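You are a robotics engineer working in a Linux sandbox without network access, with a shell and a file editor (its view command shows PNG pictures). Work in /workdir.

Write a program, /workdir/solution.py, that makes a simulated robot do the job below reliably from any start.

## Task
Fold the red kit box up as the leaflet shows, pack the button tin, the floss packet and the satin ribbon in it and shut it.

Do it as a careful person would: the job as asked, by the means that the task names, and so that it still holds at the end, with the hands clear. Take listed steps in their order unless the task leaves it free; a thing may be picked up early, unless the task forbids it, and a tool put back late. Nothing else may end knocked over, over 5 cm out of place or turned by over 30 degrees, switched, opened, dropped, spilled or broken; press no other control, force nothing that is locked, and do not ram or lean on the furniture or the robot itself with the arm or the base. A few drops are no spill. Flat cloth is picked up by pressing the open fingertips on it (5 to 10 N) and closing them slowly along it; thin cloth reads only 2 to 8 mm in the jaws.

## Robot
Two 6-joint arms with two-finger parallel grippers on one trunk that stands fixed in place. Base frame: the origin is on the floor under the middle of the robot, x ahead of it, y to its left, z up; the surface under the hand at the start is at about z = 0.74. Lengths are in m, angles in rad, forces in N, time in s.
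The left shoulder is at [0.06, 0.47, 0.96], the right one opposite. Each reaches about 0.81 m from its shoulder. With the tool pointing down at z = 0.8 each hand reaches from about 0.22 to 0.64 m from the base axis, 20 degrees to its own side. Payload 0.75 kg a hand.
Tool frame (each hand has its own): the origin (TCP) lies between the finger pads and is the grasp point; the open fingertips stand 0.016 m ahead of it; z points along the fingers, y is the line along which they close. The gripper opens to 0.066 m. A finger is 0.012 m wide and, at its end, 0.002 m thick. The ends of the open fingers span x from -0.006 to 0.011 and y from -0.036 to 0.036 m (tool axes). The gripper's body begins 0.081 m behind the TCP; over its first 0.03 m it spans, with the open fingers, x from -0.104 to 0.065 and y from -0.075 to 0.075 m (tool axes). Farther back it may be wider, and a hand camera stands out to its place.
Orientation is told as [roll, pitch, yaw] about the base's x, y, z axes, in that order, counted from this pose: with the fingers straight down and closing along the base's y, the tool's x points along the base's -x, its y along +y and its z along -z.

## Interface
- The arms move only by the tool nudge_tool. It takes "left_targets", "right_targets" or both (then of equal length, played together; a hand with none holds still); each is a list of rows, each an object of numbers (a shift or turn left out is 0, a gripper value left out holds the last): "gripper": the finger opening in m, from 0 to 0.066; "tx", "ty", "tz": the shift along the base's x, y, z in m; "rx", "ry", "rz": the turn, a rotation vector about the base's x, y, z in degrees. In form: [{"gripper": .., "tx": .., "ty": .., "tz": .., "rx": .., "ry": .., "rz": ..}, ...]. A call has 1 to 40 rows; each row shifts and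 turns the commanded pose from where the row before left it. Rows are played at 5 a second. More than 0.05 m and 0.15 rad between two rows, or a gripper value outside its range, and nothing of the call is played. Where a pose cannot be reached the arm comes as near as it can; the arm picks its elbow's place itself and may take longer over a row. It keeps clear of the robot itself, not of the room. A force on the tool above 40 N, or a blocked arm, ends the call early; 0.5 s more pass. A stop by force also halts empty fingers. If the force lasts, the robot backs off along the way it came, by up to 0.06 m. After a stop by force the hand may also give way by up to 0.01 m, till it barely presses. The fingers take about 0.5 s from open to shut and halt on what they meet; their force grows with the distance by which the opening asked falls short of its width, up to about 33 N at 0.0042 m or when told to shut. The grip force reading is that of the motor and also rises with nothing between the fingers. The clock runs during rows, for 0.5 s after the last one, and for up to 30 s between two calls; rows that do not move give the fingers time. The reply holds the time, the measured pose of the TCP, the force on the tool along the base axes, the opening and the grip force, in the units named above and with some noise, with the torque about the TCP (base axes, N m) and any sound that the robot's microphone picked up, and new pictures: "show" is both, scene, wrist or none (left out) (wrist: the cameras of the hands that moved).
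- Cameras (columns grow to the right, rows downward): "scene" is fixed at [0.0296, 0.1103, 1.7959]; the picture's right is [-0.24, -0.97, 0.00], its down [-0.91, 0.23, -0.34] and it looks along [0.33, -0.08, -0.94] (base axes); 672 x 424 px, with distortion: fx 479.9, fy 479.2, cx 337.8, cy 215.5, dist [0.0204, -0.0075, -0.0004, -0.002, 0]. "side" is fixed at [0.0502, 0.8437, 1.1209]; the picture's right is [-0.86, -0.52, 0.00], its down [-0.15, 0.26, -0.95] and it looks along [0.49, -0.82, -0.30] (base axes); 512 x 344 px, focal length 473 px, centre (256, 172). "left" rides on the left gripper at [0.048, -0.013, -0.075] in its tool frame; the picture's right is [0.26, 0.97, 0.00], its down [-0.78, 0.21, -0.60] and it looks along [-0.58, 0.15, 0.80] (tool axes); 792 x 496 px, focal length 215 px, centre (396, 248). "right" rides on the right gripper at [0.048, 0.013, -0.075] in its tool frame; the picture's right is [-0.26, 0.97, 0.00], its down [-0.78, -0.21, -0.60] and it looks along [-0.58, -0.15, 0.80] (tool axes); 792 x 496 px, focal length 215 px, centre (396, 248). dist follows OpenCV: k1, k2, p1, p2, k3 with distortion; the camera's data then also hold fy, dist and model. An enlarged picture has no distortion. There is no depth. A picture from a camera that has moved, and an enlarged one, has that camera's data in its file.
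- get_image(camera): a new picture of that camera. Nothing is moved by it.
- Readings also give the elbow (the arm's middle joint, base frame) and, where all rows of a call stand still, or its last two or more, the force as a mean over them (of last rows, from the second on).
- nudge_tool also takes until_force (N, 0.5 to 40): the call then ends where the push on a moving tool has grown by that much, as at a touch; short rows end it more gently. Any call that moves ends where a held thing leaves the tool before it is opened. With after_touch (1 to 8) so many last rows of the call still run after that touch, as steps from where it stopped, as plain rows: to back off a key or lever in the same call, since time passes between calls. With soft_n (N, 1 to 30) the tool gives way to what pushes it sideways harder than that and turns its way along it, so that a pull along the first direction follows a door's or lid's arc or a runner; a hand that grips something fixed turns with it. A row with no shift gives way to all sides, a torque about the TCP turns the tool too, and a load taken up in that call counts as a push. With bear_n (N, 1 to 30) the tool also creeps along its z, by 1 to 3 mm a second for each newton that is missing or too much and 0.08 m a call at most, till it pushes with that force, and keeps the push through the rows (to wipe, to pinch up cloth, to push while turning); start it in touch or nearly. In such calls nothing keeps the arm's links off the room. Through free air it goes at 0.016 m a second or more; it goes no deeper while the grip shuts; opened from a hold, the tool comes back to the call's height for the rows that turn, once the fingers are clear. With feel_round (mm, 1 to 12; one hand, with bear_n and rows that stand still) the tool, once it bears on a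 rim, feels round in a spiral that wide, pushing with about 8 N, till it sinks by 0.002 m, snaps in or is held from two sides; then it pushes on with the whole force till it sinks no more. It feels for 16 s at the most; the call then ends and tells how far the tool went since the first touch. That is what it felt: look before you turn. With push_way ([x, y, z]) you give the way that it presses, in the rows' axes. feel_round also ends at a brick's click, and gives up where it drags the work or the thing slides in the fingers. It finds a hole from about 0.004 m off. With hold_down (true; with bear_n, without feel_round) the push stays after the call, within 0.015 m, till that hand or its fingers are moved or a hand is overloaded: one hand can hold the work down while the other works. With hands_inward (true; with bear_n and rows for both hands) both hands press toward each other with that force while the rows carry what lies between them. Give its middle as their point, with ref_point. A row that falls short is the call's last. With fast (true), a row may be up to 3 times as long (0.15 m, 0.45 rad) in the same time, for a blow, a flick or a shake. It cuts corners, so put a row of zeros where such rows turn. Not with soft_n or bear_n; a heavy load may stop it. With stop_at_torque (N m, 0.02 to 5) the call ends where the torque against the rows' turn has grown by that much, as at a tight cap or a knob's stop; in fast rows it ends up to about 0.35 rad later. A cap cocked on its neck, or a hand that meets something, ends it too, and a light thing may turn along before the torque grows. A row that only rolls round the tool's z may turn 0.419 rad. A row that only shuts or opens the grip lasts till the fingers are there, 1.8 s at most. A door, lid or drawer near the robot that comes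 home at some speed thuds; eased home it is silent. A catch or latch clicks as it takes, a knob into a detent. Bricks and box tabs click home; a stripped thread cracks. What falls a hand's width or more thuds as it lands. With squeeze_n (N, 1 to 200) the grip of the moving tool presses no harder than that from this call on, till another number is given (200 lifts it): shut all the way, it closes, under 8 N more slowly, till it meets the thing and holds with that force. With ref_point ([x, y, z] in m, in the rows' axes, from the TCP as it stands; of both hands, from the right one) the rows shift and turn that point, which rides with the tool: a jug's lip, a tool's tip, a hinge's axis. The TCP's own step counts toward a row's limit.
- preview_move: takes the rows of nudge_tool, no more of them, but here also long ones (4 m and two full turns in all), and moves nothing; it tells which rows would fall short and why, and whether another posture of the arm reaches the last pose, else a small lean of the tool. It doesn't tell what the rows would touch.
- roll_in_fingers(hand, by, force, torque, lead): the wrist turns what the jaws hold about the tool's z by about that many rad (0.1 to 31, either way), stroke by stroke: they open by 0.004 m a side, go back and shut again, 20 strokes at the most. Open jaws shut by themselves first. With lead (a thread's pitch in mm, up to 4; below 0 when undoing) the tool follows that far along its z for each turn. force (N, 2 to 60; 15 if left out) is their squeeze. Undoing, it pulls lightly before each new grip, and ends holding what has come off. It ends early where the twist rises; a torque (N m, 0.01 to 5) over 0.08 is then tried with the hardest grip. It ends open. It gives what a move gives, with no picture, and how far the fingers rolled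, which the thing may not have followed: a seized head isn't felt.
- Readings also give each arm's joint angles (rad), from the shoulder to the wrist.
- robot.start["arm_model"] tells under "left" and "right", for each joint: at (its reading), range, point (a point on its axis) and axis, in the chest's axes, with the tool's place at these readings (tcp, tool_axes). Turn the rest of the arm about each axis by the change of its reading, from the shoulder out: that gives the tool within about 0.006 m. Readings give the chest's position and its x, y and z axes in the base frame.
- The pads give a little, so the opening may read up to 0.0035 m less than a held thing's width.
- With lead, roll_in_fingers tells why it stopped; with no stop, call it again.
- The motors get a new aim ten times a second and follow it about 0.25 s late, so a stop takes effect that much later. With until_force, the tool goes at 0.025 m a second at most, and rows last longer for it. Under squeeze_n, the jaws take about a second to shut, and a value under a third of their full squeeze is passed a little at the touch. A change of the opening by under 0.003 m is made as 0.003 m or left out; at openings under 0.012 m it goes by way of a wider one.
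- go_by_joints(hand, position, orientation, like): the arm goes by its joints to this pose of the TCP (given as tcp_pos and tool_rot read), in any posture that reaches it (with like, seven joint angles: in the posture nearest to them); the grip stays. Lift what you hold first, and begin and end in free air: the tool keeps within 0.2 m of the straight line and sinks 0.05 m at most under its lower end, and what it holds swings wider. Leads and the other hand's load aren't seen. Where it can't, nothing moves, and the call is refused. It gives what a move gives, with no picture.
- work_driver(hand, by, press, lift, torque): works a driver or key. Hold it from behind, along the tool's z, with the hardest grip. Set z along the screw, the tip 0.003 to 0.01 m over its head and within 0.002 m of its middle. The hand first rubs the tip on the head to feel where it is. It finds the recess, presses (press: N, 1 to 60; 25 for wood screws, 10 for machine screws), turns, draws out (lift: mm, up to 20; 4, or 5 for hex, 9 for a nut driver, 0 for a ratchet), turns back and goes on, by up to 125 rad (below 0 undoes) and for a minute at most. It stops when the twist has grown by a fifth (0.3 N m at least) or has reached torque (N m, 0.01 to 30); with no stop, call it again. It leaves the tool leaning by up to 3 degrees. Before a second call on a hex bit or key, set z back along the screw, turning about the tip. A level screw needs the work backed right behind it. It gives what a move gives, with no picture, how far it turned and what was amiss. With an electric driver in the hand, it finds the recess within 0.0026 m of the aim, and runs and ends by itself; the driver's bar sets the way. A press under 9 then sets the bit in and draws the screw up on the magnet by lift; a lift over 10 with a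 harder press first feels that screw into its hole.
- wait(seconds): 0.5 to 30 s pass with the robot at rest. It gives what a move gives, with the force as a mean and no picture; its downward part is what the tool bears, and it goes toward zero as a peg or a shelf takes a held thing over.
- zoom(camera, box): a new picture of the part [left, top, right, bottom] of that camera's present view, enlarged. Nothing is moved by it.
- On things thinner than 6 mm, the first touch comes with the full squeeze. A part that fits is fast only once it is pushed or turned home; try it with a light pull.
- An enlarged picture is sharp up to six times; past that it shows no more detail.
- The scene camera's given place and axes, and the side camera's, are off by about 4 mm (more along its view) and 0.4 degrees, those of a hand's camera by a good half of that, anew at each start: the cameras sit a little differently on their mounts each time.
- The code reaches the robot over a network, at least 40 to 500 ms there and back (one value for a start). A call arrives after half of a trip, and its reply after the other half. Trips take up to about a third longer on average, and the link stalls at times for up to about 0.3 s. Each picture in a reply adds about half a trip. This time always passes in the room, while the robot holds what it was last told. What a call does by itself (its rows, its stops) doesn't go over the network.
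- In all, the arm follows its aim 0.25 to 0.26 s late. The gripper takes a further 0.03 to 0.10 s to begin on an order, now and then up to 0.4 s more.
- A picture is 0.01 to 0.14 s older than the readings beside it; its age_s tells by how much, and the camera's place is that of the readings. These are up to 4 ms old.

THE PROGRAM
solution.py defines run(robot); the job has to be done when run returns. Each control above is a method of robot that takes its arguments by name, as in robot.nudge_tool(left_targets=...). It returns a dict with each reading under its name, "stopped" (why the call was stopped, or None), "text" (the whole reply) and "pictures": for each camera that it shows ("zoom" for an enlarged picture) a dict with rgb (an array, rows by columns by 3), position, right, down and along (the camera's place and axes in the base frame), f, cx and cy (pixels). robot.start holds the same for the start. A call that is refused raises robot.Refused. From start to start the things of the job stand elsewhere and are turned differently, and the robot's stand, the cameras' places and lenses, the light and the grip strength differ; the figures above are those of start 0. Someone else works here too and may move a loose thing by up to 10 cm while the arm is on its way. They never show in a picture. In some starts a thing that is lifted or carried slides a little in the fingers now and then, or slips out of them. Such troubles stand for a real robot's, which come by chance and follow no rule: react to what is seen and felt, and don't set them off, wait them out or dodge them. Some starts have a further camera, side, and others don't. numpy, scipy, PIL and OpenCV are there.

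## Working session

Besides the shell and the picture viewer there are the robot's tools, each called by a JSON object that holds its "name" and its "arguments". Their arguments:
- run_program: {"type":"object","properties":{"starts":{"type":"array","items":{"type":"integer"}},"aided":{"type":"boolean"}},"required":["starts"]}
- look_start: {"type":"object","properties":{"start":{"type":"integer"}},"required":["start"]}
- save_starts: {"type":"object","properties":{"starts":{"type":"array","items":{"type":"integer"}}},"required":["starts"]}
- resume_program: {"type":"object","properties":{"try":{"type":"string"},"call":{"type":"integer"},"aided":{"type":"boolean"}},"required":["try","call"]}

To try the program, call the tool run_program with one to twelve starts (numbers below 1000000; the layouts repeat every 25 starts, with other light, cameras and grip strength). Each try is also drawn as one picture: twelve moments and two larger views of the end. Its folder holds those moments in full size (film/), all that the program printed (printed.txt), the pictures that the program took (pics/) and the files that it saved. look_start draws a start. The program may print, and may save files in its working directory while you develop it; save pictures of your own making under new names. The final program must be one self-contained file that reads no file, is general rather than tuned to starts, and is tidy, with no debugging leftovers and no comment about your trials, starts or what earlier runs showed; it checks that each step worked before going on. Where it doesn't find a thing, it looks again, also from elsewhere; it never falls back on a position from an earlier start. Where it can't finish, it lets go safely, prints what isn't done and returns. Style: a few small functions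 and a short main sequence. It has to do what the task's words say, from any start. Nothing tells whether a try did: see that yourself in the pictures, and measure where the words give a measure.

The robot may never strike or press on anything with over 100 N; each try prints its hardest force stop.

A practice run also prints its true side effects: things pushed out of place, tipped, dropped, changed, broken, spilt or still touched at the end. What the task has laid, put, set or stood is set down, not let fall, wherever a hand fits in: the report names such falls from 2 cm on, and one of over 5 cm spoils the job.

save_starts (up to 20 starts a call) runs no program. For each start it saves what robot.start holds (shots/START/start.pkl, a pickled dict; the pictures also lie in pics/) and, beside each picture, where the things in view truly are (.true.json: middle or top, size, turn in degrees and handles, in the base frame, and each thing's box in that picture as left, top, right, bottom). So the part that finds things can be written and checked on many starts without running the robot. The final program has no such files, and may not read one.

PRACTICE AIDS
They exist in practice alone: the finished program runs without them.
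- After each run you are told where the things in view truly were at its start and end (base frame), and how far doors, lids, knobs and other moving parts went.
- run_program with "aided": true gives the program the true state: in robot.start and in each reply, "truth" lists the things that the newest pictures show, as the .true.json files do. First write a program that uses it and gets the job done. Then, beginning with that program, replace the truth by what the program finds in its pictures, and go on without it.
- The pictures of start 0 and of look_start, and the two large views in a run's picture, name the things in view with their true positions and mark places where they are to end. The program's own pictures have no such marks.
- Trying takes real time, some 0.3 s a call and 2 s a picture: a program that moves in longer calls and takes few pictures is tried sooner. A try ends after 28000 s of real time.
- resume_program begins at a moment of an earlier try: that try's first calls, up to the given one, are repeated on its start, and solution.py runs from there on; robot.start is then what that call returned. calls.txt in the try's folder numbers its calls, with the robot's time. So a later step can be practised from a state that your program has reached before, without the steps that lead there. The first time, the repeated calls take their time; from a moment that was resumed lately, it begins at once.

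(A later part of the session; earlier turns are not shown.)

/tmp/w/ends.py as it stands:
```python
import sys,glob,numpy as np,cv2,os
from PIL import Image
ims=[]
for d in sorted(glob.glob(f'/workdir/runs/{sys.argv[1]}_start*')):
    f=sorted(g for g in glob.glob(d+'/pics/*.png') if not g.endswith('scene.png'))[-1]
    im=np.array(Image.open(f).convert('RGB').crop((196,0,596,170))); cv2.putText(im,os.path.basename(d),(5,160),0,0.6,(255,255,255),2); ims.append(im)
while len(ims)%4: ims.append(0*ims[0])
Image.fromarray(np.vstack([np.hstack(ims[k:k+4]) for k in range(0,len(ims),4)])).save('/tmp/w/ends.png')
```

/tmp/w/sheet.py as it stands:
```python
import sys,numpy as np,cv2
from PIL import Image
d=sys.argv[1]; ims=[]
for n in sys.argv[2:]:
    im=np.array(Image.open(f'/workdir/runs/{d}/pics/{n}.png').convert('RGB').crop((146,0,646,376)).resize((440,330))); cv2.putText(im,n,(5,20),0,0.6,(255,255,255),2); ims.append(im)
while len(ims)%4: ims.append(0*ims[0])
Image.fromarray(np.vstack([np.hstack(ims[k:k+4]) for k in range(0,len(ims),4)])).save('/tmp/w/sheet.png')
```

{"name": "run_program", "arguments": {"starts": [246,247,248,249,250,251,252,253,254,255,256,257]}}

```text
start 246: the program ran to its end; ended at 1427 s after 506 calls; force stops 0; side effects: none; picture: runs/108_start246/film.png
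truly, at the start (base frame, m): red kit box middle [0.414, 0.131, 0.741], turned -176.0 degrees; button tin middle [0.502, 0.416, 0.749], turned -117.0 degrees; red kit box inside top [0.414, 0.13, 0.742], turned -176.0 degrees; floss packet middle [0.432, 0.32, 0.751], turned 22.0 degrees; satin ribbon middle [0.606, -0.411, 0.749], turned 109.0 degrees; red kit box inner wall middle [0.401, 0.298, 0.741], turned to -0.0 degrees (shut 90.0, open 0.0); red kit box wall top middle [0.404, 0.27, 0.741], turned to -0.0 degrees (shut 90.0, open 0.0); red kit box front wall middle [0.406, 0.242, 0.741], turned to -0.0 degrees (shut 90.0, open 0.0); red kit box left front ear middle [0.512, 0.251, 0.741], turned to -0.0 degrees (shut 90.0, open 0.0); red kit box right front ear middle [0.299, 0.234, 0.741], turned to -0.0 degrees (shut 90.0, open 0.0); red kit box right lid wing middle [0.333, -0.097, 0.741], turned to 0.0 degrees (shut 90.0, open 0.0); red kit box right back ear middle [0.316, 0.013, 0.741], turned to 0.0 degrees (shut 90.0, open 0.0); red kit box left side middle [0.521, 0.139, 0.741], turned to 0.0 degrees (shut 90.0, open 0.0); red kit box right side middle [0.307, 0.123, 0.741], turned to -0.0 degrees (shut 90.0, open 0.0); red kit box lid middle [0.431, -0.086, 0.741], turned to 0.0 degrees (shut 90.0, open 0.0); red kit box back wall middle [0.423, 0.021, 0.741], turned to -0.0 degrees (shut 90.0, open 0.0)
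truly, at the end (base frame, m): red kit box middle [0.4, 0.007, 0.741], turned -179.0 degrees; button tin middle [0.428, 0.035, 0.751], turned -89.0 degrees; red kit box inside top [0.4, 0.006, 0.742], turned -179.0 degrees; floss packet middle [0.367, 0.028, 0.751], turned -89.0 degrees; satin ribbon middle [0.425, -0.034, 0.751], turned -161.0 degrees; corner post middle [0.37, -0.85, 0.793], turned -90.0 degrees; red kit box right front ear middle [0.346, 0.089, 0.767], turned to 89.6 degrees (shut 90.0, open 0.0); red kit box wall top middle [0.398, 0.09, 0.793], turned to 90.8 degrees (shut 90.0, open 0.0)
truly, parts that move: red kit box inner wall turns from 90 (shut) to 0 (open) degrees: -0 at the start, -0.1 to 127.1 on the way, 88.4 at the end; red kit box wall top turns from 90 (shut) to 0 (open) degrees: -0 at the start, -0.2 to 92 on the way, 90.8 at the end; red kit box front wall turns from 90 (shut) to 0 (open) degrees: -0 at the start, -0 to 90.5 on the way, 89.5 at the end; red kit box left front ear turns from 90 (shut) to 0 (open) degrees: -0 at the start, -11.1 to 131.8 on the way, 89.6 at the end; red kit box right front ear turns from 90 (shut) to 0 (open) degrees: -0 at the start, -27.7 to 132.3 on the way, 89.6 at the end; red kit box right lid wing turns from 90 (shut) to 0 (open) degrees: 0 at the start, 0 to 158.3 on the way, 94.2 at the end; red kit box right back ear turns from 90 (shut) to 0 (open) degrees: 0 at the start, -27.7 to 165.2 on the way, 96.3 at the end; red kit box left side turns from 90 (shut) to 0 (open) degrees: 0 at the start, 0 to 143.1 on the way, 89.3 at the end
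Trouble: stopped in row 8 (left hand): the held thing left the tool; the commanded pose is now the measured one
The box is folded, packed and shut.

start 247: the program ran to its end; ended at 1268 s after 472 calls; force stops 0; side effects: none; picture: runs/108_start247/film.png
truly, at the start (base frame, m): red kit box middle [0.462, -0.092, 0.741], turned 2.0 degrees; button tin middle [0.551, 0.361, 0.749], turned 149.0 degrees; red kit box inside top [0.462, -0.091, 0.742], turned 2.0 degrees; floss packet middle [0.371, 0.367, 0.749], turned 66.0 degrees; satin ribbon middle [0.541, -0.362, 0.749], turned -40.0 degrees; red kit box left side middle [0.355, -0.097, 0.741], turned to -0.0 degrees (shut 90.0, open 0.0); red kit box left front ear middle [0.36, -0.208, 0.741], turned to -0.0 degrees (shut 90.0, open 0.0); red kit box left back ear middle [0.351, 0.013, 0.741], turned to 0.0 degrees (shut 90.0, open 0.0); red kit box front wall middle [0.467, -0.203, 0.741], turned to -0.0 degrees (shut 90.0, open 0.0); red kit box wall top middle [0.468, -0.231, 0.741], turned to -0.0 degrees (shut 90.0, open 0.0); red kit box back wall middle [0.457, 0.019, 0.741], turned to -0.0 degrees (shut 90.0, open 0.0); red kit box inner wall middle [0.469, -0.259, 0.741], turned to -0.0 degrees (shut 90.0, open 0.0); red kit box left lid wing middle [0.355, 0.125, 0.741], turned to 0.0 degrees (shut 90.0, open 0.0); red kit box right side middle [0.569, -0.087, 0.741], turned to -0.0 degrees (shut 90.0, open 0.0); red kit box lid middle [0.453, 0.125, 0.741], turned to 0.0 degrees (shut 90.0, open 0.0); red kit box lid flap middle [0.449, 0.228, 0.741], turned to 0.0 degrees (shut 90.0, open 0.0)
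truly, at the end (base frame, m): red kit box middle [0.392, 0.005, 0.741], turned -1.0 degrees; button tin middle [0.42, 0.034, 0.751], turned -91.0 degrees; red kit box inside top [0.392, 0.006, 0.742], turned -1.0 degrees; floss packet middle [0.362, 0.029, 0.751], turned 89.0 degrees; satin ribbon middle [0.413, -0.038, 0.751], turned 49.0 degrees; red kit box left back ear middle [0.34, 0.084, 0.767], turned to 97.6 degrees (shut 90.0, open 0.0); corner post middle [0.42, -0.85, 0.793], turned -90.0 degrees
truly, parts that move: red kit box left side turns from 90 (shut) to 0 (open) degrees: -0 at the start, -0 to 147.6 on the way, 89.8 at the end; red kit box left front ear turns from 90 (shut) to 0 (open) degrees: -0 at the start, -23.9 to 130.4 on the way, 89.6 at the end; red kit box left back ear turns from 90 (shut) to 0 (open) degrees: 0 at the start, -23.8 to 165.7 on the way, 97.6 at the end; red kit box front wall turns from 90 (shut) to 0 (open) degrees: -0 at the start, -0 to 90.5 on the way, 89.5 at the end; red kit box wall top turns from 90 (shut) to 0 (open) degrees: -0 at the start, -0 to 113.1 on the way, 96.5 at the end; red kit box back wall turns from 90 (shut) to 0 (open) degrees: -0 at the start, -0.7 to 90.6 on the way, 88.5 at the end; red kit box inner wall turns from 90 (shut) to 0 (open) degrees: -0 at the start, -0.1 to 92.4 on the way, 82.7 at the end; red kit box left lid wing turns from 90 (shut) to 0 (open) degrees: 0 at the start, 0 to 157.4 on the way, 93.6 at the end
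The box is folded, packed and shut.

start 248: the program ran to its end; ended at 1214 s after 453 calls; force stops 0; side effects: none; picture: runs/108_start248/film.png
truly, at the start (base frame, m): red kit box middle [0.351, 0.123, 0.741], turned -148.0 degrees; button tin middle [0.552, 0.338, 0.749], turned 50.0 degrees; red kit box inside top [0.352, 0.122, 0.742], turned -148.0 degrees; floss packet middle [0.442, 0.335, 0.749], turned -166.0 degrees; satin ribbon middle [0.268, -0.306, 0.749], turned 142.0 degrees; red kit box right back ear middle [0.32, -0.027, 0.741], turned to 0.0 degrees (shut 90.0, open 0.0); red kit box back wall middle [0.411, 0.029, 0.741], turned to -0.0 degrees (shut 90.0, open 0.0); red kit box right lid wing middle [0.387, -0.117, 0.741], turned to 0.0 degrees (shut 90.0, open 0.0); red kit box lid middle [0.468, -0.061, 0.741], turned to 0.0 degrees (shut 90.0, open 0.0); red kit box right side middle [0.261, 0.066, 0.741], turned to -0.0 degrees (shut 90.0, open 0.0); red kit box left back ear middle [0.5, 0.087, 0.741], turned to 0.0 degrees (shut 90.0, open 0.0); red kit box left lid wing middle [0.553, -0.012, 0.741], turned to 0.0 degrees (shut 90.0, open 0.0); red kit box lid flap middle [0.523, -0.148, 0.741], turned to 0.0 degrees (shut 90.0, open 0.0); red kit box left front ear middle [0.382, 0.274, 0.741], turned to -0.0 degrees (shut 90.0, open 0.0); red kit box left side middle [0.442, 0.18, 0.741], turned to -0.0 degrees (shut 90.0, open 0.0); red kit box right front ear middle [0.201, 0.16, 0.741], turned to -0.0 degrees (shut 90.0, open 0.0)
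truly, at the end (base frame, m): red kit box middle [0.395, 0.002, 0.741], turned -179.0 degrees; button tin middle [0.423, 0.03, 0.751], turned 91.0 degrees; red kit box inside top [0.395, 0.001, 0.742], turned -179.0 degrees; floss packet middle [0.365, 0.019, 0.751], turned -89.0 degrees; satin ribbon middle [0.42, -0.044, 0.751], turned -127.0 degrees; corner post middle [0.27, -0.85, 0.793], turned -90.0 degrees; red kit box wall top middle [0.394, 0.085, 0.793], turned to 91.3 degrees (shut 90.0, open 0.0); red kit box right front ear middle [0.342, 0.084, 0.767], turned to 89.6 degrees (shut 90.0, open 0.0)
truly, parts that move: red kit box right back ear turns from 90 (shut) to 0 (open) degrees: 0 at the start, -27.7 to 164.8 on the way, 96.5 at the end; red kit box back wall turns from 90 (shut) to 0 (open) degrees: -0 at the start, -2.7 to 90.6 on the way, 88.4 at the end; red kit box right lid wing turns from 90 (shut) to 0 (open) degrees: 0 at the start, 0 to 156.9 on the way, 93.2 at the end; red kit box lid turns from 90 (shut) to 0 (open) degrees: 0 at the start, -1.7 to 91.8 on the way, 91.8 at the end; red kit box right side turns from 90 (shut) to 0 (open) degrees: -0 at the start, -0 to 149.7 on the way, 89.5 at the end; red kit box left back ear turns from 90 (shut) to 0 (open) degrees: 0 at the start, -10.5 to 165.7 on the way, 96.5 at the end; red kit box left lid wing turns from 90 (shut) to 0 (open) degrees: 0 at the start, 0 to 155.2 on the way, 92 at the end; red kit box lid flap turns from 90 (shut) to 0 (open) degrees: 0 at the start, -14.2 to 125.6 on the way, 88.1 at the end
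The box is folded, packed and shut.

start 249: the program ran to its end; ended at 1321 s after 487 calls; force stops 0; side effects: none; picture: runs/108_start249/film.png
truly, at the start (base frame, m): red kit box middle [0.364, 0.127, 0.741], turned -151.0 degrees; button tin middle [0.338, 0.31, 0.751], turned 2.0 degrees; red kit box inside top [0.365, 0.126, 0.742], turned -151.0 degrees; floss packet middle [0.292, 0.423, 0.749], turned -30.0 degrees; satin ribbon middle [0.396, -0.279, 0.749], turned -40.0 degrees; red kit box right back ear middle [0.325, -0.021, 0.741], turned to 0.0 degrees (shut 90.0, open 0.0); red kit box right side middle [0.271, 0.074, 0.741], turned to -0.0 degrees (shut 90.0, open 0.0); red kit box left front ear middle [0.403, 0.276, 0.741], turned to -0.0 degrees (shut 90.0, open 0.0); red kit box back wall middle [0.419, 0.03, 0.741], turned to 0.0 degrees (shut 90.0, open 0.0); red kit box inner wall middle [0.282, 0.272, 0.741], turned to -0.0 degrees (shut 90.0, open 0.0); red kit box right lid wing middle [0.388, -0.114, 0.741], turned to 0.0 degrees (shut 90.0, open 0.0); red kit box wall top middle [0.296, 0.248, 0.741], turned to -0.0 degrees (shut 90.0, open 0.0); red kit box front wall middle [0.31, 0.223, 0.741], turned to -0.0 degrees (shut 90.0, open 0.0); red kit box lid middle [0.471, -0.063, 0.741], turned to 0.0 degrees (shut 90.0, open 0.0); red kit box right front ear middle [0.217, 0.172, 0.741], turned to -0.0 degrees (shut 90.0, open 0.0); red kit box left back ear middle [0.511, 0.083, 0.741], turned to 0.0 degrees (shut 90.0, open 0.0)
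truly, at the end (base frame, m): red kit box middle [0.398, -0.002, 0.741], turned -179.0 degrees; button tin middle [0.424, 0.03, 0.751], turned -90.0 degrees; red kit box inside top [0.398, -0.003, 0.742], turned -179.0 degrees; floss packet middle [0.366, 0.02, 0.751], turned -90.0 degrees; satin ribbon middle [0.419, -0.041, 0.751], turned -128.0 degrees; corner post middle [0.32, -0.85, 0.793], turned -90.0 degrees
truly, parts that move: red kit box right back ear turns from 90 (shut) to 0 (open) degrees: 0 at the start, -24.8 to 164.1 on the way, 95.9 at the end; red kit box right side turns from 90 (shut) to 0 (open) degrees: -0 at the start, -0 to 147.9 on the way, 89.5 at the end; red kit box left front ear turns from 90 (shut) to 0 (open) degrees: -0 at the start, -10.2 to 131.8 on the way, 89.6 at the end; red kit box back wall turns from 90 (shut) to 0 (open) degrees: 0 at the start, -2 to 90.6 on the way, 88.3 at the end; red kit box inner wall turns from 90 (shut) to 0 (open) degrees: -0 at the start, -0.1 to 126.8 on the way, 86.7 at the end; red kit box right lid wing turns from 90 (shut) to 0 (open) degrees: 0 at the start, 0 to 157.9 on the way, 93.8 at the end; red kit box wall top turns from 90 (shut) to 0 (open) degrees: -0 at the start, -0 to 93.8 on the way, 92.5 at the end; red kit box front wall turns from 90 (shut) to 0 (open) degrees: -0 at the start, -0 to 90.5 on the way, 89.5 at the end
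The box is folded, packed and shut.

start 250: the program ran to its end; ended at 1264 s after 457 calls; force stops 0; side effects: none; picture: runs/108_start250/film.png
truly, at the start (base frame, m): red kit box middle [0.405, 0.036, 0.741], turned 175.0 degrees; button tin middle [0.358, 0.318, 0.749], turned 24.0 degrees; red kit box inside top [0.405, 0.035, 0.742], turned 175.0 degrees; floss packet middle [0.544, 0.387, 0.749], turned -134.0 degrees; satin ribbon middle [0.414, -0.467, 0.749], turned -1.0 degrees; red kit box inner wall middle [0.42, 0.202, 0.741], turned to -0.0 degrees (shut 90.0, open 0.0); red kit box wall top middle [0.417, 0.174, 0.741], turned to -0.0 degrees (shut 90.0, open 0.0); red kit box right front ear middle [0.309, 0.156, 0.741], turned to -0.0 degrees (shut 90.0, open 0.0); red kit box front wall middle [0.415, 0.146, 0.741], turned to -0.0 degrees (shut 90.0, open 0.0); red kit box back wall middle [0.396, -0.074, 0.741], turned to -0.0 degrees (shut 90.0, open 0.0); red kit box right back ear middle [0.289, -0.064, 0.741], turned to 0.0 degrees (shut 90.0, open 0.0); red kit box lid middle [0.386, -0.181, 0.741], turned to 0.0 degrees (shut 90.0, open 0.0); red kit box right lid wing middle [0.288, -0.176, 0.741], turned to 0.0 degrees (shut 90.0, open 0.0); red kit box right side middle [0.299, 0.045, 0.741], turned to -0.0 degrees (shut 90.0, open 0.0); red kit box left back ear middle [0.502, -0.083, 0.741], turned to 0.0 degrees (shut 90.0, open 0.0); red kit box left front ear middle [0.521, 0.138, 0.741], turned to -0.0 degrees (shut 90.0, open 0.0)
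truly, at the end (base frame, m): red kit box middle [0.401, 0.007, 0.741], turned -180.0 degrees; button tin middle [0.427, 0.037, 0.751], turned 90.0 degrees; red kit box inside top [0.401, 0.006, 0.742], turned -180.0 degrees; floss packet middle [0.372, 0.03, 0.751], turned -90.0 degrees; satin ribbon middle [0.423, -0.032, 0.751], turned -91.0 degrees; red kit box wall top middle [0.401, 0.089, 0.793], turned to 95.1 degrees (shut 90.0, open 0.0); red kit box right front ear middle [0.349, 0.089, 0.767], turned to 89.6 degrees (shut 90.0, open 0.0); red kit box front wall middle [0.401, 0.092, 0.767], turned to 89.5 degrees (shut 90.0, open 0.0)
truly, parts that move: red kit box inner wall turns from 90 (shut) to 0 (open) degrees: -0 at the start, -0.1 to 103.2 on the way, 84.1 at the end; red kit box wall top turns from 90 (shut) to 0 (open) degrees: -0 at the start, -0 to 115.7 on the way, 95.1 at the end; red kit box right front ear turns from 90 (shut) to 0 (open) degrees: -0 at the start, -27.7 to 132.4 on the way, 89.6 at the end; red kit box front wall turns from 90 (shut) to 0 (open) degrees: -0 at the start, -0 to 90.5 on the way, 89.5 at the end; red kit box back wall turns from 90 (shut) to 0 (open) degrees: -0 at the start, -1.9 to 90.6 on the way, 88.4 at the end; red kit box right back ear turns from 90 (shut) to 0 (open) degrees: 0 at the start, -27.7 to 164.7 on the way, 96.5 at the end; red kit box lid turns from 90 (shut) to 0 (open) degrees: 0 at the start, -1.6 to 92.5 on the way, 92.5 at the end; red kit box right lid wing turns from 90 (shut) to 0 (open) degrees: 0 at the start, 0 to 159.9 on the way, 95.1 at the end
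The box is folded, packed and shut.

start 251: the program ran to its end; ended at 1252 s after 473 calls; force stops 0; side effects: none; picture: runs/108_start251/film.png
truly, at the start (base frame, m): red kit box middle [0.461, 0.03, 0.741], turned -174.0 degrees; button tin middle [0.603, 0.357, 0.749], turned 53.0 degrees; red kit box inside top [0.461, 0.029, 0.742], turned -174.0 degrees; floss packet middle [0.401, 0.294, 0.749], turned -65.0 degrees; satin ribbon middle [0.402, -0.429, 0.749], turned -56.0 degrees; red kit box right front ear middle [0.343, 0.13, 0.741], turned to -0.0 degrees (shut 90.0, open 0.0); red kit box right back ear middle [0.367, -0.09, 0.741], turned to 0.0 degrees (shut 90.0, open 0.0); red kit box wall top middle [0.447, 0.169, 0.741], turned to -0.0 degrees (shut 90.0, open 0.0); red kit box inner wall middle [0.444, 0.196, 0.741], turned to -0.0 degrees (shut 90.0, open 0.0); red kit box right lid wing middle [0.387, -0.2, 0.741], turned to 0.0 degrees (shut 90.0, open 0.0); red kit box front wall middle [0.45, 0.14, 0.741], turned to -0.0 degrees (shut 90.0, open 0.0); red kit box right side middle [0.355, 0.019, 0.741], turned to -0.0 degrees (shut 90.0, open 0.0); red kit box back wall middle [0.473, -0.08, 0.741], turned to -0.0 degrees (shut 90.0, open 0.0); red kit box lid middle [0.484, -0.186, 0.741], turned to 0.0 degrees (shut 90.0, open 0.0); red kit box left front ear middle [0.556, 0.152, 0.741], turned to -0.0 degrees (shut 90.0, open 0.0); red kit box lid flap middle [0.495, -0.289, 0.741], turned to 0.0 degrees (shut 90.0, open 0.0)
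truly, at the end (base frame, m): red kit box middle [0.407, 0.005, 0.741], turned 180.0 degrees; button tin middle [0.435, 0.033, 0.751], turned 90.0 degrees; red kit box inside top [0.407, 0.003, 0.742], turned 180.0 degrees; floss packet middle [0.377, 0.027, 0.751], turned 89.0 degrees; satin ribbon middle [0.427, -0.037, 0.751], turned 33.0 degrees; red kit box right front ear middle [0.355, 0.087, 0.767], turned to 89.6 degrees (shut 90.0, open 0.0); red kit box wall top middle [0.407, 0.087, 0.793], turned to 93.4 degrees (shut 90.0, open 0.0)
truly, parts that move: red kit box right front ear turns from 90 (shut) to 0 (open) degrees: -0 at the start, -21.6 to 132.6 on the way, 89.6 at the end; red kit box right back ear turns from 90 (shut) to 0 (open) degrees: 0 at the start, -21.5 to 166.2 on the way, 92 at the end; red kit box wall top turns from 90 (shut) to 0 (open) degrees: -0 at the start, -0 to 110.8 on the way, 93.4 at the end; red kit box inner wall turns from 90 (shut) to 0 (open) degrees: -0 at the start, -0.1 to 106.1 on the way, 85.8 at the end; red kit box right lid wing turns from 90 (shut) to 0 (open) degrees: 0 at the start, 0 to 158.4 on the way, 94.1 at the end; red kit box front wall turns from 90 (shut) to 0 (open) degrees: -0 at the start, -0 to 90.5 on the way, 89.5 at the end; red kit box right side turns from 90 (shut) to 0 (open) degrees: -0 at the start, -0 to 146.8 on the way, 89.5 at the end; red kit box back wall turns from 90 (shut) to 0 (open) degrees: -0 at the start, -0.5 to 90.6 on the way, 88 at the end
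The box is folded, packed and shut.

start 252: the program ran to its end; ended at 1305 s after 485 calls; force stops 0; side effects: none; picture: runs/108_start252/film.png
truly, at the start (base frame, m): red kit box middle [0.369, 0.084, 0.741], turned 161.0 degrees; button tin middle [0.514, 0.343, 0.749], turned -37.0 degrees; red kit box inside top [0.369, 0.083, 0.742], turned 161.0 degrees; floss packet middle [0.376, 0.35, 0.749], turned -64.0 degrees; satin ribbon middle [0.601, -0.417, 0.749], turned -30.0 degrees; red kit box inner wall middle [0.424, 0.242, 0.741], turned to -0.0 degrees (shut 90.0, open 0.0); red kit box wall top middle [0.415, 0.216, 0.741], turned to -0.0 degrees (shut 90.0, open 0.0); red kit box front wall middle [0.406, 0.189, 0.741], turned to -0.0 degrees (shut 90.0, open 0.0); red kit box right front ear middle [0.305, 0.225, 0.741], turned to -0.0 degrees (shut 90.0, open 0.0); red kit box left front ear middle [0.507, 0.155, 0.741], turned to -0.0 degrees (shut 90.0, open 0.0); red kit box back wall middle [0.333, -0.02, 0.741], turned to -0.0 degrees (shut 90.0, open 0.0); red kit box lid middle [0.298, -0.121, 0.741], turned to -0.0 degrees (shut 90.0, open 0.0); red kit box right back ear middle [0.232, 0.015, 0.741], turned to 0.0 degrees (shut 90.0, open 0.0); red kit box right lid wing middle [0.204, -0.093, 0.741], turned to 0.0 degrees (shut 90.0, open 0.0); red kit box right side middle [0.268, 0.119, 0.741], turned to -0.0 degrees (shut 90.0, open 0.0); red kit box left lid wing middle [0.389, -0.157, 0.741], turned to 0.0 degrees (shut 90.0, open 0.0)
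truly, at the end (base frame, m): red kit box middle [0.408, 0.008, 0.741], turned -180.0 degrees; button tin middle [0.434, 0.037, 0.751], turned -90.0 degrees; red kit box inside top [0.408, 0.007, 0.742], turned -180.0 degrees; floss packet middle [0.377, 0.03, 0.751], turned -90.0 degrees; satin ribbon middle [0.43, -0.035, 0.751], turned 62.0 degrees; corner post middle [0.37, -0.85, 0.793], turned -90.0 degrees; red kit box right front ear middle [0.356, 0.09, 0.767], turned to 89.6 degrees (shut 90.0, open 0.0); red kit box wall top middle [0.408, 0.091, 0.793], turned to 96.6 degrees (shut 90.0, open 0.0)
truly, parts that move: red kit box inner wall turns from 90 (shut) to 0 (open) degrees: -0 at the start, -0 to 91.1 on the way, 82.6 at the end; red kit box wall top turns from 90 (shut) to 0 (open) degrees: -0 at the start, -0 to 119.8 on the way, 96.6 at the end; red kit box front wall turns from 90 (shut) to 0 (open) degrees: -0 at the start, -0 to 90.5 on the way, 89.5 at the end; red kit box right front ear turns from 90 (shut) to 0 (open) degrees: -0 at the start, -25.8 to 134.1 on the way, 89.6 at the end; red kit box left front ear turns from 90 (shut) to 0 (open) degrees: -0 at the start, -5.7 to 131.6 on the way, 89.6 at the end; red kit box back wall turns from 90 (shut) to 0 (open) degrees: -0 at the start, -1.5 to 90.6 on the way, 88.1 at the end; red kit box lid turns from 90 (shut) to 0 (open) degrees: -0 at the start, -1.6 to 92.4 on the way, 92.4 at the end; red kit box right back ear turns from 90 (shut) to 0 (open) degrees: 0 at the start, -25.7 to 163.6 on the way, 93.4 at the end
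The box is folded, packed and shut.

start 253: the program ran to its end; ended at 1551 s after 579 calls; force stops 0; side effects: none; picture: runs/108_start253/film.png
truly, at the start (base frame, m): red kit box middle [0.502, 0.2, 0.741], turned 161.0 degrees; button tin middle [0.6, 0.382, 0.751], turned 104.0 degrees; red kit box inside top [0.501, 0.199, 0.742], turned 161.0 degrees; floss packet middle [0.718, 0.428, 0.749], turned -29.0 degrees; satin ribbon middle [0.455, -0.302, 0.749], turned -123.0 degrees; red kit box right lid wing middle [0.337, 0.022, 0.741], turned to 0.0 degrees (shut 90.0, open 0.0); red kit box right side middle [0.4, 0.235, 0.741], turned to -0.0 degrees (shut 90.0, open 0.0); red kit box lid flap middle [0.398, -0.103, 0.741], turned to 0.0 degrees (shut 90.0, open 0.0); red kit box right front ear middle [0.437, 0.34, 0.741], turned to -0.0 degrees (shut 90.0, open 0.0); red kit box lid middle [0.431, -0.006, 0.741], turned to 0.0 degrees (shut 90.0, open 0.0); red kit box right back ear middle [0.365, 0.131, 0.741], turned to 0.0 degrees (shut 90.0, open 0.0); red kit box front wall middle [0.537, 0.305, 0.741], turned to -0.0 degrees (shut 90.0, open 0.0); red kit box back wall middle [0.466, 0.095, 0.741], turned to -0.0 degrees (shut 90.0, open 0.0); red kit box wall top middle [0.547, 0.332, 0.741], turned to -0.0 degrees (shut 90.0, open 0.0); red kit box inner wall middle [0.556, 0.358, 0.741], turned to -0.0 degrees (shut 90.0, open 0.0); red kit box left lid wing middle [0.523, -0.041, 0.741], turned to 0.0 degrees (shut 90.0, open 0.0)
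truly, at the end (base frame, m): red kit box middle [0.398, 0.006, 0.741], turned 180.0 degrees; button tin middle [0.426, 0.03, 0.751], turned 90.0 degrees; red kit box inside top [0.398, 0.004, 0.742], turned 180.0 degrees; floss packet middle [0.368, 0.027, 0.751], turned -89.0 degrees; satin ribbon middle [0.422, -0.041, 0.751], turned -34.0 degrees; corner post middle [0.42, -0.8, 0.793], turned -90.0 degrees; red kit box right front ear middle [0.347, 0.088, 0.767], turned to 89.6 degrees (shut 90.0, open 0.0); red kit box wall top middle [0.399, 0.088, 0.793], turned to 96.0 degrees (shut 90.0, open 0.0)
truly, parts that move: red kit box right lid wing turns from 90 (shut) to 0 (open) degrees: 0 at the start, 0 to 157.1 on the way, 93.3 at the end; red kit box right side turns from 90 (shut) to 0 (open) degrees: -0 at the start, -0 to 149.5 on the way, 89.7 at the end; red kit box lid flap turns from 90 (shut) to 0 (open) degrees: 0 at the start, -15.6 to 118.9 on the way, 86.4 at the end; red kit box right front ear turns from 90 (shut) to 0 (open) degrees: -0 at the start, -27.7 to 134.4 on the way, 89.6 at the end; red kit box lid turns from 90 (shut) to 0 (open) degrees: 0 at the start, -1.3 to 93.5 on the way, 93.5 at the end; red kit box right back ear turns from 90 (shut) to 0 (open) degrees: 0 at the start, -27.7 to 165.4 on the way, 96.8 at the end; red kit box front wall turns from 90 (shut) to 0 (open) degrees: -0 at the start, -0 to 90.5 on the way, 89.5 at the end; red kit box back wall turns from 90 (shut) to 0 (open) degrees: -0 at the start, -0.5 to 90.6 on the way, 88.4 at the end
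Trouble: the flap doesn't come up
The box is folded, packed and shut.

start 254: the program ran to its end; ended at 1422 s after 554 calls; force stops 0; side effects: none; picture: runs/108_start254/film.png
truly, at the start (base frame, m): red kit box middle [0.46, 0.158, 0.741], turned 160.0 degrees; button tin middle [0.624, 0.293, 0.75], turned 162.0 degrees; red kit box inside top [0.46, 0.156, 0.742], turned 160.0 degrees; floss packet middle [0.367, 0.383, 0.749], turned 165.0 degrees; satin ribbon middle [0.441, -0.322, 0.749], turned 167.0 degrees; red kit box right lid wing middle [0.291, -0.016, 0.741], turned to 0.0 degrees (shut 90.0, open 0.0); red kit box lid middle [0.384, -0.047, 0.741], turned to 0.0 degrees (shut 90.0, open 0.0); red kit box lid flap middle [0.348, -0.143, 0.741], turned to 0.0 degrees (shut 90.0, open 0.0); red kit box right back ear middle [0.322, 0.092, 0.741], turned to 0.0 degrees (shut 90.0, open 0.0); red kit box right front ear middle [0.399, 0.299, 0.741], turned to -0.0 degrees (shut 90.0, open 0.0); red kit box right side middle [0.36, 0.195, 0.741], turned to -0.0 degrees (shut 90.0, open 0.0); red kit box back wall middle [0.421, 0.054, 0.741], turned to -0.0 degrees (shut 90.0, open 0.0); red kit box left lid wing middle [0.475, -0.084, 0.741], turned to 0.0 degrees (shut 90.0, open 0.0); red kit box front wall middle [0.499, 0.261, 0.741], turned to -0.0 degrees (shut 90.0, open 0.0); red kit box wall top middle [0.508, 0.288, 0.741], turned to 0.0 degrees (shut 90.0, open 0.0); red kit box inner wall middle [0.518, 0.314, 0.741], turned to 0.0 degrees (shut 90.0, open 0.0)
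truly, at the end (base frame, m): red kit box middle [0.406, 0.009, 0.741], turned -179.0 degrees; button tin middle [0.433, 0.039, 0.751], turned -90.0 degrees; red kit box inside top [0.406, 0.008, 0.742], turned -179.0 degrees; floss packet middle [0.375, 0.031, 0.751], turned 91.0 degrees; satin ribbon middle [0.429, -0.031, 0.751], turned -103.0 degrees; corner post middle [0.37, -0.85, 0.793], turned -90.0 degrees; red kit box wall top middle [0.405, 0.091, 0.793], turned to 95.5 degrees (shut 90.0, open 0.0); red kit box right front ear middle [0.353, 0.091, 0.767], turned to 89.6 degrees (shut 90.0, open 0.0)
truly, parts that move: red kit box right lid wing turns from 90 (shut) to 0 (open) degrees: 0 at the start, 0 to 156.4 on the way, 92.8 at the end; red kit box lid turns from 90 (shut) to 0 (open) degrees: 0 at the start, -1.3 to 92.5 on the way, 92.5 at the end; red kit box lid flap turns from 90 (shut) to 0 (open) degrees: 0 at the start, -14.6 to 122.4 on the way, 87.5 at the end; red kit box right back ear turns from 90 (shut) to 0 (open) degrees: 0 at the start, -27.7 to 165.3 on the way, 97.1 at the end; red kit box right front ear turns from 90 (shut) to 0 (open) degrees: -0 at the start, -27.7 to 132.4 on the way, 89.6 at the end; red kit box right side turns from 90 (shut) to 0 (open) degrees: -0 at the start, -0 to 149.7 on the way, 90 at the end; red kit box back wall turns from 90 (shut) to 0 (open) degrees: -0 at the start, -0.5 to 90.6 on the way, 88.4 at the end; red kit box left lid wing turns from 90 (shut) to 0 (open) degrees: 0 at the start, 0 to 151.5 on the way, 89.7 at the end
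Trouble: the near side doesn't come up
The box is folded, packed and shut.

start 255: the program ran to its end; ended at 1302 s after 463 calls; force stops 0; side effects: none; picture: runs/108_start255/film.png
truly, at the start (base frame, m): red kit box middle [0.452, 0.09, 0.741], turned 4.0 degrees; button tin middle [0.322, 0.495, 0.749], turned 65.0 degrees; red kit box inside top [0.452, 0.091, 0.742], turned 4.0 degrees; floss packet middle [0.47, 0.531, 0.749], turned 169.0 degrees; satin ribbon middle [0.466, -0.221, 0.749], turned 75.0 degrees; red kit box left lid wing middle [0.338, 0.304, 0.741], turned to 0.0 degrees (shut 90.0, open 0.0); red kit box lid flap middle [0.429, 0.41, 0.741], turned to 0.0 degrees (shut 90.0, open 0.0); red kit box lid middle [0.436, 0.307, 0.741], turned to 0.0 degrees (shut 90.0, open 0.0); red kit box left front ear middle [0.354, -0.029, 0.741], turned to -0.0 degrees (shut 90.0, open 0.0); red kit box left side middle [0.346, 0.082, 0.741], turned to -0.0 degrees (shut 90.0, open 0.0); red kit box left back ear middle [0.338, 0.192, 0.741], turned to 0.0 degrees (shut 90.0, open 0.0); red kit box right lid wing middle [0.534, 0.318, 0.741], turned to 0.0 degrees (shut 90.0, open 0.0); red kit box back wall middle [0.444, 0.2, 0.741], turned to -0.0 degrees (shut 90.0, open 0.0); red kit box front wall middle [0.461, -0.02, 0.741], turned to -0.0 degrees (shut 90.0, open 0.0); red kit box wall top middle [0.463, -0.049, 0.741], turned to -0.0 degrees (shut 90.0, open 0.0); red kit box inner wall middle [0.465, -0.077, 0.741], turned to -0.0 degrees (shut 90.0, open 0.0)
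truly, at the end (base frame, m): red kit box middle [0.401, -0.004, 0.741], turned -1.0 degrees; button tin middle [0.43, 0.026, 0.751], turned 90.0 degrees; red kit box inside top [0.401, -0.003, 0.742], turned -1.0 degrees; floss packet middle [0.372, 0.016, 0.751], turned 88.0 degrees; satin ribbon middle [0.418, -0.047, 0.751], turned 160.0 degrees; corner post middle [0.32, -0.75, 0.793], turned -90.0 degrees; corner post middle [0.32, -0.81, 0.793], turned -90.0 degrees; door panel middle [0.436, -0.775, 0.793], turned -90.0 degrees; corner post middle [0.32, -0.87, 0.793], turned -90.0 degrees; red kit box wall top middle [0.4, -0.087, 0.793], turned to 94.8 degrees (shut 90.0, open 0.0); red kit box left front ear middle [0.348, -0.086, 0.767], turned to 89.6 degrees (shut 90.0, open 0.0)
truly, parts that move: red kit box left lid wing turns from 90 (shut) to 0 (open) degrees: 0 at the start, 0 to 162.2 on the way, 96.5 at the end; red kit box lid flap turns from 90 (shut) to 0 (open) degrees: 0 at the start, -15 to 122.5 on the way, 86.5 at the end; red kit box lid turns from 90 (shut) to 0 (open) degrees: 0 at the start, -1.5 to 93.4 on the way, 93.4 at the end; red kit box left front ear turns from 90 (shut) to 0 (open) degrees: -0 at the start, -27.7 to 131.7 on the way, 89.6 at the end; red kit box left side turns from 90 (shut) to 0 (open) degrees: -0 at the start, -0 to 149.5 on the way, 89.7 at the end; red kit box left back ear turns from 90 (shut) to 0 (open) degrees: 0 at the start, -27.7 to 165.8 on the way, 96.9 at the end; red kit box right lid wing turns from 90 (shut) to 0 (open) degrees: 0 at the start, 0 to 150.8 on the way, 89.4 at the end; red kit box back wall turns from 90 (shut) to 0 (open) degrees: -0 at the start, -1.1 to 90.6 on the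 way, 88.5 at the end
The box is folded, packed and shut.

start 256: the program ran to its end; ended at 1284 s after 485 calls; force stops 0; side effects: none; picture: runs/108_start256/film.png
truly, at the start (base frame, m): red kit box middle [0.443, -0.066, 0.741], turned 5.0 degrees; button tin middle [0.654, 0.322, 0.749], turned 73.0 degrees; red kit box inside top [0.442, -0.065, 0.742], turned 5.0 degrees; floss packet middle [0.349, 0.343, 0.749], turned 29.0 degrees; satin ribbon middle [0.47, -0.402, 0.749], turned 156.0 degrees; red kit box left lid wing middle [0.326, 0.146, 0.741], turned to 0.0 degrees (shut 90.0, open 0.0); red kit box left back ear middle [0.327, 0.034, 0.741], turned to 0.0 degrees (shut 90.0, open 0.0); red kit box lid middle [0.424, 0.151, 0.741], turned to 0.0 degrees (shut 90.0, open 0.0); red kit box left front ear middle [0.346, -0.187, 0.741], turned to -0.0 degrees (shut 90.0, open 0.0); red kit box back wall middle [0.433, 0.044, 0.741], turned to -0.0 degrees (shut 90.0, open 0.0); red kit box left side middle [0.336, -0.075, 0.741], turned to -0.0 degrees (shut 90.0, open 0.0); red kit box lid flap middle [0.416, 0.253, 0.741], turned to 0.0 degrees (shut 90.0, open 0.0); red kit box front wall middle [0.452, -0.177, 0.741], turned to -0.0 degrees (shut 90.0, open 0.0); red kit box wall top middle [0.454, -0.205, 0.741], turned to -0.0 degrees (shut 90.0, open 0.0); red kit box right lid wing middle [0.522, 0.163, 0.741], turned to 0.0 degrees (shut 90.0, open 0.0); red kit box inner wall middle [0.457, -0.233, 0.741], turned to -0.0 degrees (shut 90.0, open 0.0)
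truly, at the end (base frame, m): red kit box middle [0.399, -0.002, 0.741], turned 0.0 degrees; button tin middle [0.425, 0.03, 0.751], turned 90.0 degrees; red kit box inside top [0.399, -0.001, 0.742], turned 0.0 degrees; floss packet middle [0.367, 0.021, 0.751], turned -90.0 degrees; satin ribbon middle [0.418, -0.049, 0.751], turned -116.0 degrees; red kit box left front ear middle [0.347, -0.084, 0.767], turned to 89.6 degrees (shut 90.0, open 0.0); red kit box wall top middle [0.399, -0.084, 0.793], turned to 94.5 degrees (shut 90.0, open 0.0)
truly, parts that move: red kit box left lid wing turns from 90 (shut) to 0 (open) degrees: 0 at the start, 0 to 159 on the way, 94.5 at the end; red kit box left back ear turns from 90 (shut) to 0 (open) degrees: 0 at the start, -27.7 to 165.2 on the way, 96.3 at the end; red kit box lid turns from 90 (shut) to 0 (open) degrees: 0 at the start, -1.6 to 93 on the way, 93 at the end; red kit box left front ear turns from 90 (shut) to 0 (open) degrees: -0 at the start, -27.7 to 132.8 on the way, 89.6 at the end; red kit box back wall turns from 90 (shut) to 0 (open) degrees: -0 at the start, -2.4 to 90.6 on the way, 88.4 at the end; red kit box left side turns from 90 (shut) to 0 (open) degrees: -0 at the start, -0 to 150 on the way, 89.6 at the end; red kit box lid flap turns from 90 (shut) to 0 (open) degrees: 0 at the start, -15.1 to 118.7 on the way, 87 at the end; red kit box front wall turns from 90 (shut) to 0 (open) degrees: -0 at the start, -0 to 90.5 on the way, 89.5 at the end
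The box is folded, packed and shut.

start 257: the program ran to its end; ended at 1189 s after 440 calls; force stops 0; side effects: none; picture: runs/108_start257/film.png
truly, at the start (base frame, m): red kit box middle [0.459, 0.079, 0.741], turned -176.0 degrees; button tin middle [0.623, 0.314, 0.749], turned -178.0 degrees; red kit box inside top [0.459, 0.078, 0.742], turned -176.0 degrees; floss packet middle [0.489, 0.352, 0.749], turned -9.0 degrees; satin ribbon middle [0.565, -0.452, 0.749], turned 145.0 degrees; red kit box right lid wing middle [0.378, -0.149, 0.741], turned to 0.0 degrees (shut 90.0, open 0.0); red kit box right back ear middle [0.361, -0.038, 0.741], turned to 0.0 degrees (shut 90.0, open 0.0); red kit box lid middle [0.475, -0.138, 0.741], turned to 0.0 degrees (shut 90.0, open 0.0); red kit box back wall middle [0.467, -0.031, 0.741], turned to -0.0 degrees (shut 90.0, open 0.0); red kit box lid flap middle [0.483, -0.24, 0.741], turned to 0.0 degrees (shut 90.0, open 0.0); red kit box right side middle [0.352, 0.071, 0.741], turned to -0.0 degrees (shut 90.0, open 0.0); red kit box right front ear middle [0.344, 0.182, 0.741], turned to -0.0 degrees (shut 90.0, open 0.0); red kit box inner wall middle [0.446, 0.246, 0.741], turned to -0.0 degrees (shut 90.0, open 0.0); red kit box wall top middle [0.448, 0.218, 0.741], turned to -0.0 degrees (shut 90.0, open 0.0); red kit box front wall middle [0.45, 0.19, 0.741], turned to -0.0 degrees (shut 90.0, open 0.0); red kit box left lid wing middle [0.573, -0.134, 0.741], turned to 0.0 degrees (shut 90.0, open 0.0)
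truly, at the end (base frame, m): red kit box middle [0.404, 0.008, 0.741], turned -177.0 degrees; button tin middle [0.428, 0.039, 0.751], turned -87.0 degrees; red kit box inside top [0.404, 0.007, 0.742], turned -177.0 degrees; floss packet middle [0.371, 0.027, 0.751], turned -87.0 degrees; satin ribbon middle [0.428, -0.034, 0.751], turned 63.0 degrees; red kit box wall top middle [0.399, 0.091, 0.793], turned to 90.3 degrees (shut 90.0, open 0.0); red kit box right front ear middle [0.347, 0.088, 0.767], turned to 89.6 degrees (shut 90.0, open 0.0)
truly, parts that move: red kit box right lid wing turns from 90 (shut) to 0 (open) degrees: 0 at the start, 0 to 159.4 on the way, 94.7 at the end; red kit box right back ear turns from 90 (shut) to 0 (open) degrees: 0 at the start, -27.7 to 164.5 on the way, 96.7 at the end; red kit box lid turns from 90 (shut) to 0 (open) degrees: 0 at the start, -1.6 to 91.7 on the way, 91.7 at the end; red kit box back wall turns from 90 (shut) to 0 (open) degrees: -0 at the start, -0.6 to 90.6 on the way, 88.4 at the end; red kit box lid flap turns from 90 (shut) to 0 (open) degrees: 0 at the start, -15.4 to 122 on the way, 88.3 at the end; red kit box right side turns from 90 (shut) to 0 (open) degrees: -0 at the start, -0 to 149.6 on the way, 89.3 at the end; red kit box right front ear turns from 90 (shut) to 0 (open) degrees: -0 at the start, -27.7 to 135.6 on the way, 89.6 at the end; red kit box inner wall turns from 90 (shut) to 0 (open) degrees: -0 at the start, -0.1 to 128.2 on the way, 88.9 at the end
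The box is folded, packed and shut.
```

```bash
cd /workdir; python3 /tmp/w/ends.py 108; cmp solution.py runs/108_start257/solution.py && echo "solution.py is the tried one"; ls runs/108_start246/pics | grep png | sed 's/.png//; s/_left/L/; s/_right/R/; s/_scene/S/' | tr '\n' ' '; echo; grep -n "#" solution.py | grep -v -- "-----" | cut -c1-170
```

```text
solution.py is the tried one
000L 000R 000S 000_side 004S 006L 009L 011L 014L 017L 021R 024R 026R 029R 032R 035S 036S 037S 040S 043L 046L 051L 058L 069L 070S 079L 080S 085L 091L 099L 100S 110L 111S 115L 121L 129L 130S 135L 143L 145L 153L 154S 163L 164S 166L 175L 181L 186L 192L 197L 203L 214L 215S 220L 227L 228S 233L 240L 241S 276L 277S 281R 288R 289S 297L 298S 302R 308R 309S 317L 318S 323R 328R 333R 345R 353R 354S 362L 363S 367R 372R 378R 379S 387L 388S 393R 398R 403R 410R 411S 417R 423R 424S 432L 433S 437R 449R 457R 461L 463L 476L 479L 481L 485L 486L 491L 494L 496L 500L 501L 506L 510R 512R 518R 519R 524R 527S 530L 548L 549L 
279:# Box axes: x toward the far side, y toward the front wall, z up, origin in the
280:# middle of the base. With the lid on the left, that frame is a mirror image.
605:# The table as seen from above: rows run along x and columns along y.
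656:    wood = (patch > 0) & (stats[patch, cv2.CC_STAT_AREA] > 2400)  # smaller patches of its colour are print
1114:        job.box.angles["rim"] = 45  # either of the rim's two creases may keep the bend
1400:WORK_AREAS = [(595, -320, 165), (535, -395, 275)]  # far limit, limit on the lid's side, limit on the front's
1403:LADEN_HAND = [60, 78, 95, 140, 200], [-34, 50, 65, 65, 150]  # its underside, with a margin: out from the TCP, and up
1688:        job.box.frame[1, 3] = y  # the item and the fingers hide the walls that would tell y
1793:# Each step, with the place of the base (x, and y toward the front wall) at which the hands can do it.
```

View /tmp/w/ends.png

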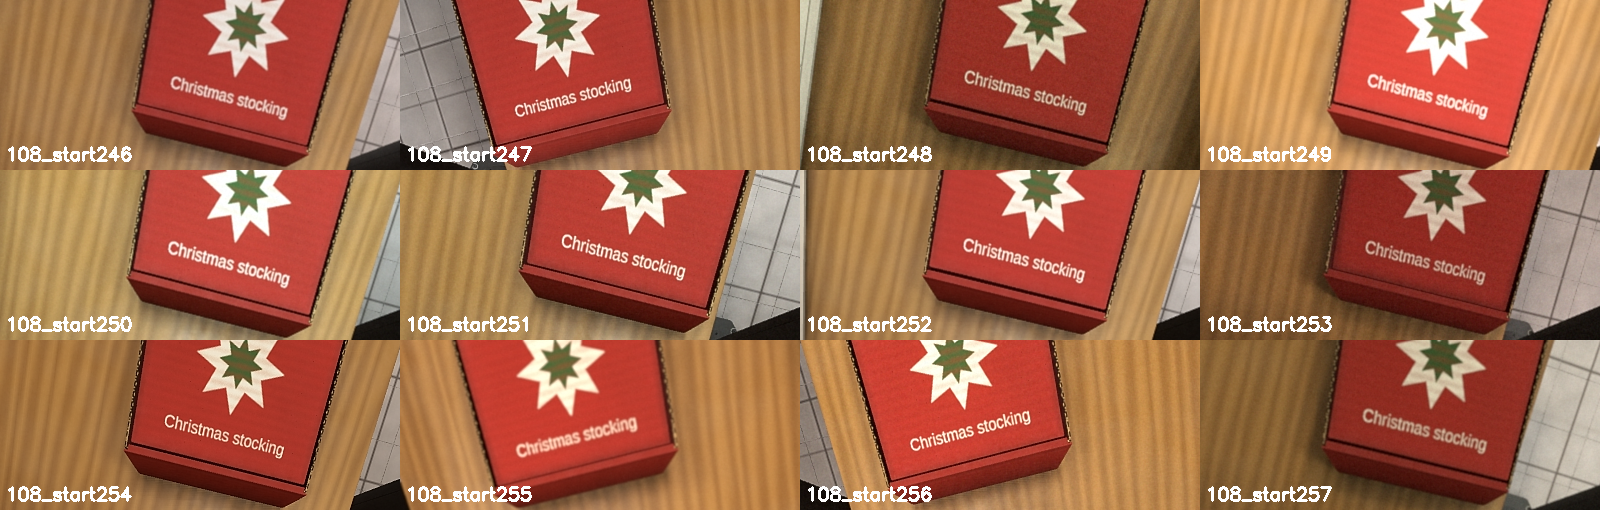

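{"name": "save_starts", "arguments": {"starts": [253,254]}}

```text
shots/253: start.pkl, pics/000_scene.true.json, pics/000_right.true.json, pics/000_left.true.json, pics/000_side.true.json
shots/254: start.pkl, pics/000_scene.true.json, pics/000_right.true.json, pics/000_left.true.json, pics/000_side.true.json
```

```bash
cd /workdir; (python3 /tmp/w/full.py 108 253 > /tmp/w/f253.txt 2>&1 & python3 /tmp/w/full.py 108 254 > /tmp/w/f254.txt 2>&1 & wait); grep -A22 "fold the near side" /tmp/w/f254.txt | cut -c1-110; echo; grep -A20 "fold the back wall" /tmp/w/f253.txt | sed 's/front=90 rim=90 inner=180//; s/fs=90.*nbe=[0-9]*//' | cut -c1-110; python3 /tmp/w/sheet.py 108_start246 463_left 476_left 479_left 530_left
```

```text
== fold the near side
098 #79 () (448,-0,-3.1)  a=0.98 slide<bring
103 #84 ('near side',) (448,0,-3.2)  a=0.96 crease<fold_flap<fold_side
110 #89 ('near side',) (448,0,-3.3)  a=0.79 set_ajar<push<crease<fold_flap
116 #94 ('near side',) (454,-2,-6.3)  a=0.79 set_ajar<push<crease<fold_flap
122 #99 ('near side',) (454,-2,-6.4)  a=0.80 set_ajar<push<crease<fold_flap
128 #104 ('near side',) (456,-3,-7.1) ns=4 a=0.79 set_ajar<push<crease<fold_flap
134 #109 ('near side',) (456,-3,-7.3)  a=0.79 set_ajar<push<crease<fold_flap
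140 #114 ('near side',) (463,-6,-11.0)  a=0.75 set_ajar<push<crease<fold_flap
Trouble: the near side doesn't come up
150 #123 () (463,-6,-11.3)  a=0.97 start_afresh
159 #131 () (450,1,-0.1)  a=0.97 slide<bring
164 #136 ('near side',) (450,0,-0.1)  a=0.96 crease<fold_flap<fold_side
170 #141 ('near side',) (449,1,-0.4) ns=23 a=0.76 set_ajar<push<crease<fold_flap
177 #147 ('near side',) (450,1,-0.5) ns=89 nfe=-4 a=0.86 crease<fold_flap<fold_side
== fold the far side
187 #156 () (384,62,0.3) ns=89 nfe=-13 a=1.00 slide<bring
192 #161 ('far side',) (384,63,0.3) ns=89 nfe=-13 a=0.96 crease<fold_flap<fold_side
198 #166 ('far side',) (384,61,0.5) fs=5 ns=87 nfe=-15 a=0.70 set_ajar<push<crease<fold_flap
203 #171 ('far side',) (383,62,0.5) fs=31 ns=87 nfe=-15 a=0.71 set_ajar<push<crease<fold_flap
210 #177 ('far side',) (384,63,1.0) fs=83 ffe=-2 ns=89 nfe=-13 a=0.95 crease<fold_flap<fold_side
218 #183 ('far side',) (384,63,1.2) fs=86 ns=89 nfe=-13 a=0.98 crease<fold_flap<fold_side
== turn the front ears in

== fold the back wall
327 #285 () (390,82,0.5)   a=1.00 slide<bring
332 #290 ('flap',) (390,80,0.4)  flap=-2  a=1.00 fold_back_wall
337 #295 ('flap',) (389,80,0.8)  flap=-2  a=0.98 set_ajar<fold_back_wall
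342 #300 ('flap',) (388,80,0.9)  flap=-2  a=0.96 set_ajar<fold_back_wall
348 #305 ('flap',) (389,80,0.7)  flap=-4  a=1.00 set_ajar<fold_back_wall
353 #310 ('flap',) (388,80,0.8)  flap=-2  a=0.97 set_ajar<fold_back_wall
358 #315 ('flap',) (388,80,0.8)  flap=-2  a=0.99 set_ajar<fold_back_wall
364 #320 ('flap',) (389,80,0.7)  flap=-3  a=1.00 set_ajar<fold_back_wall
369 #325 ('flap',) (388,80,0.8)  flap=-2  a=0.99 set_ajar<fold_back_wall
374 #330 ('flap',) (388,80,0.9)  flap=-3  a=0.99 set_ajar<fold_back_wall
380 #335 ('flap',) (389,80,0.7)  flap=-3  a=1.00 set_ajar<fold_back_wall
Trouble: the flap doesn't come up
389 #344 () (390,80,0.8)  flap=-3  a=0.99 start_afresh
394 #349 ('flap',) (390,78,0.5)  flap=-5  a=1.00 fold_back_wall
399 #354 ('flap',) (390,78,0.7)   a=0.97 set_ajar<fold_back_wall
404 #359 ('flap',) (389,78,0.9)  flap=27  a=0.93 set_ajar<fold_back_wall
415 #369 ('back',) (389,79,0.8)  back=91 flap=-16  a=0.49 fold_back_wall
422 #376 ('flap',) (391,78,1.1)  flap=10  a=0.60 fold_back_wall
== fold the far wing
431 #385 () (391,130,0.2)  flap=10  a=0.98 slide<bring
```

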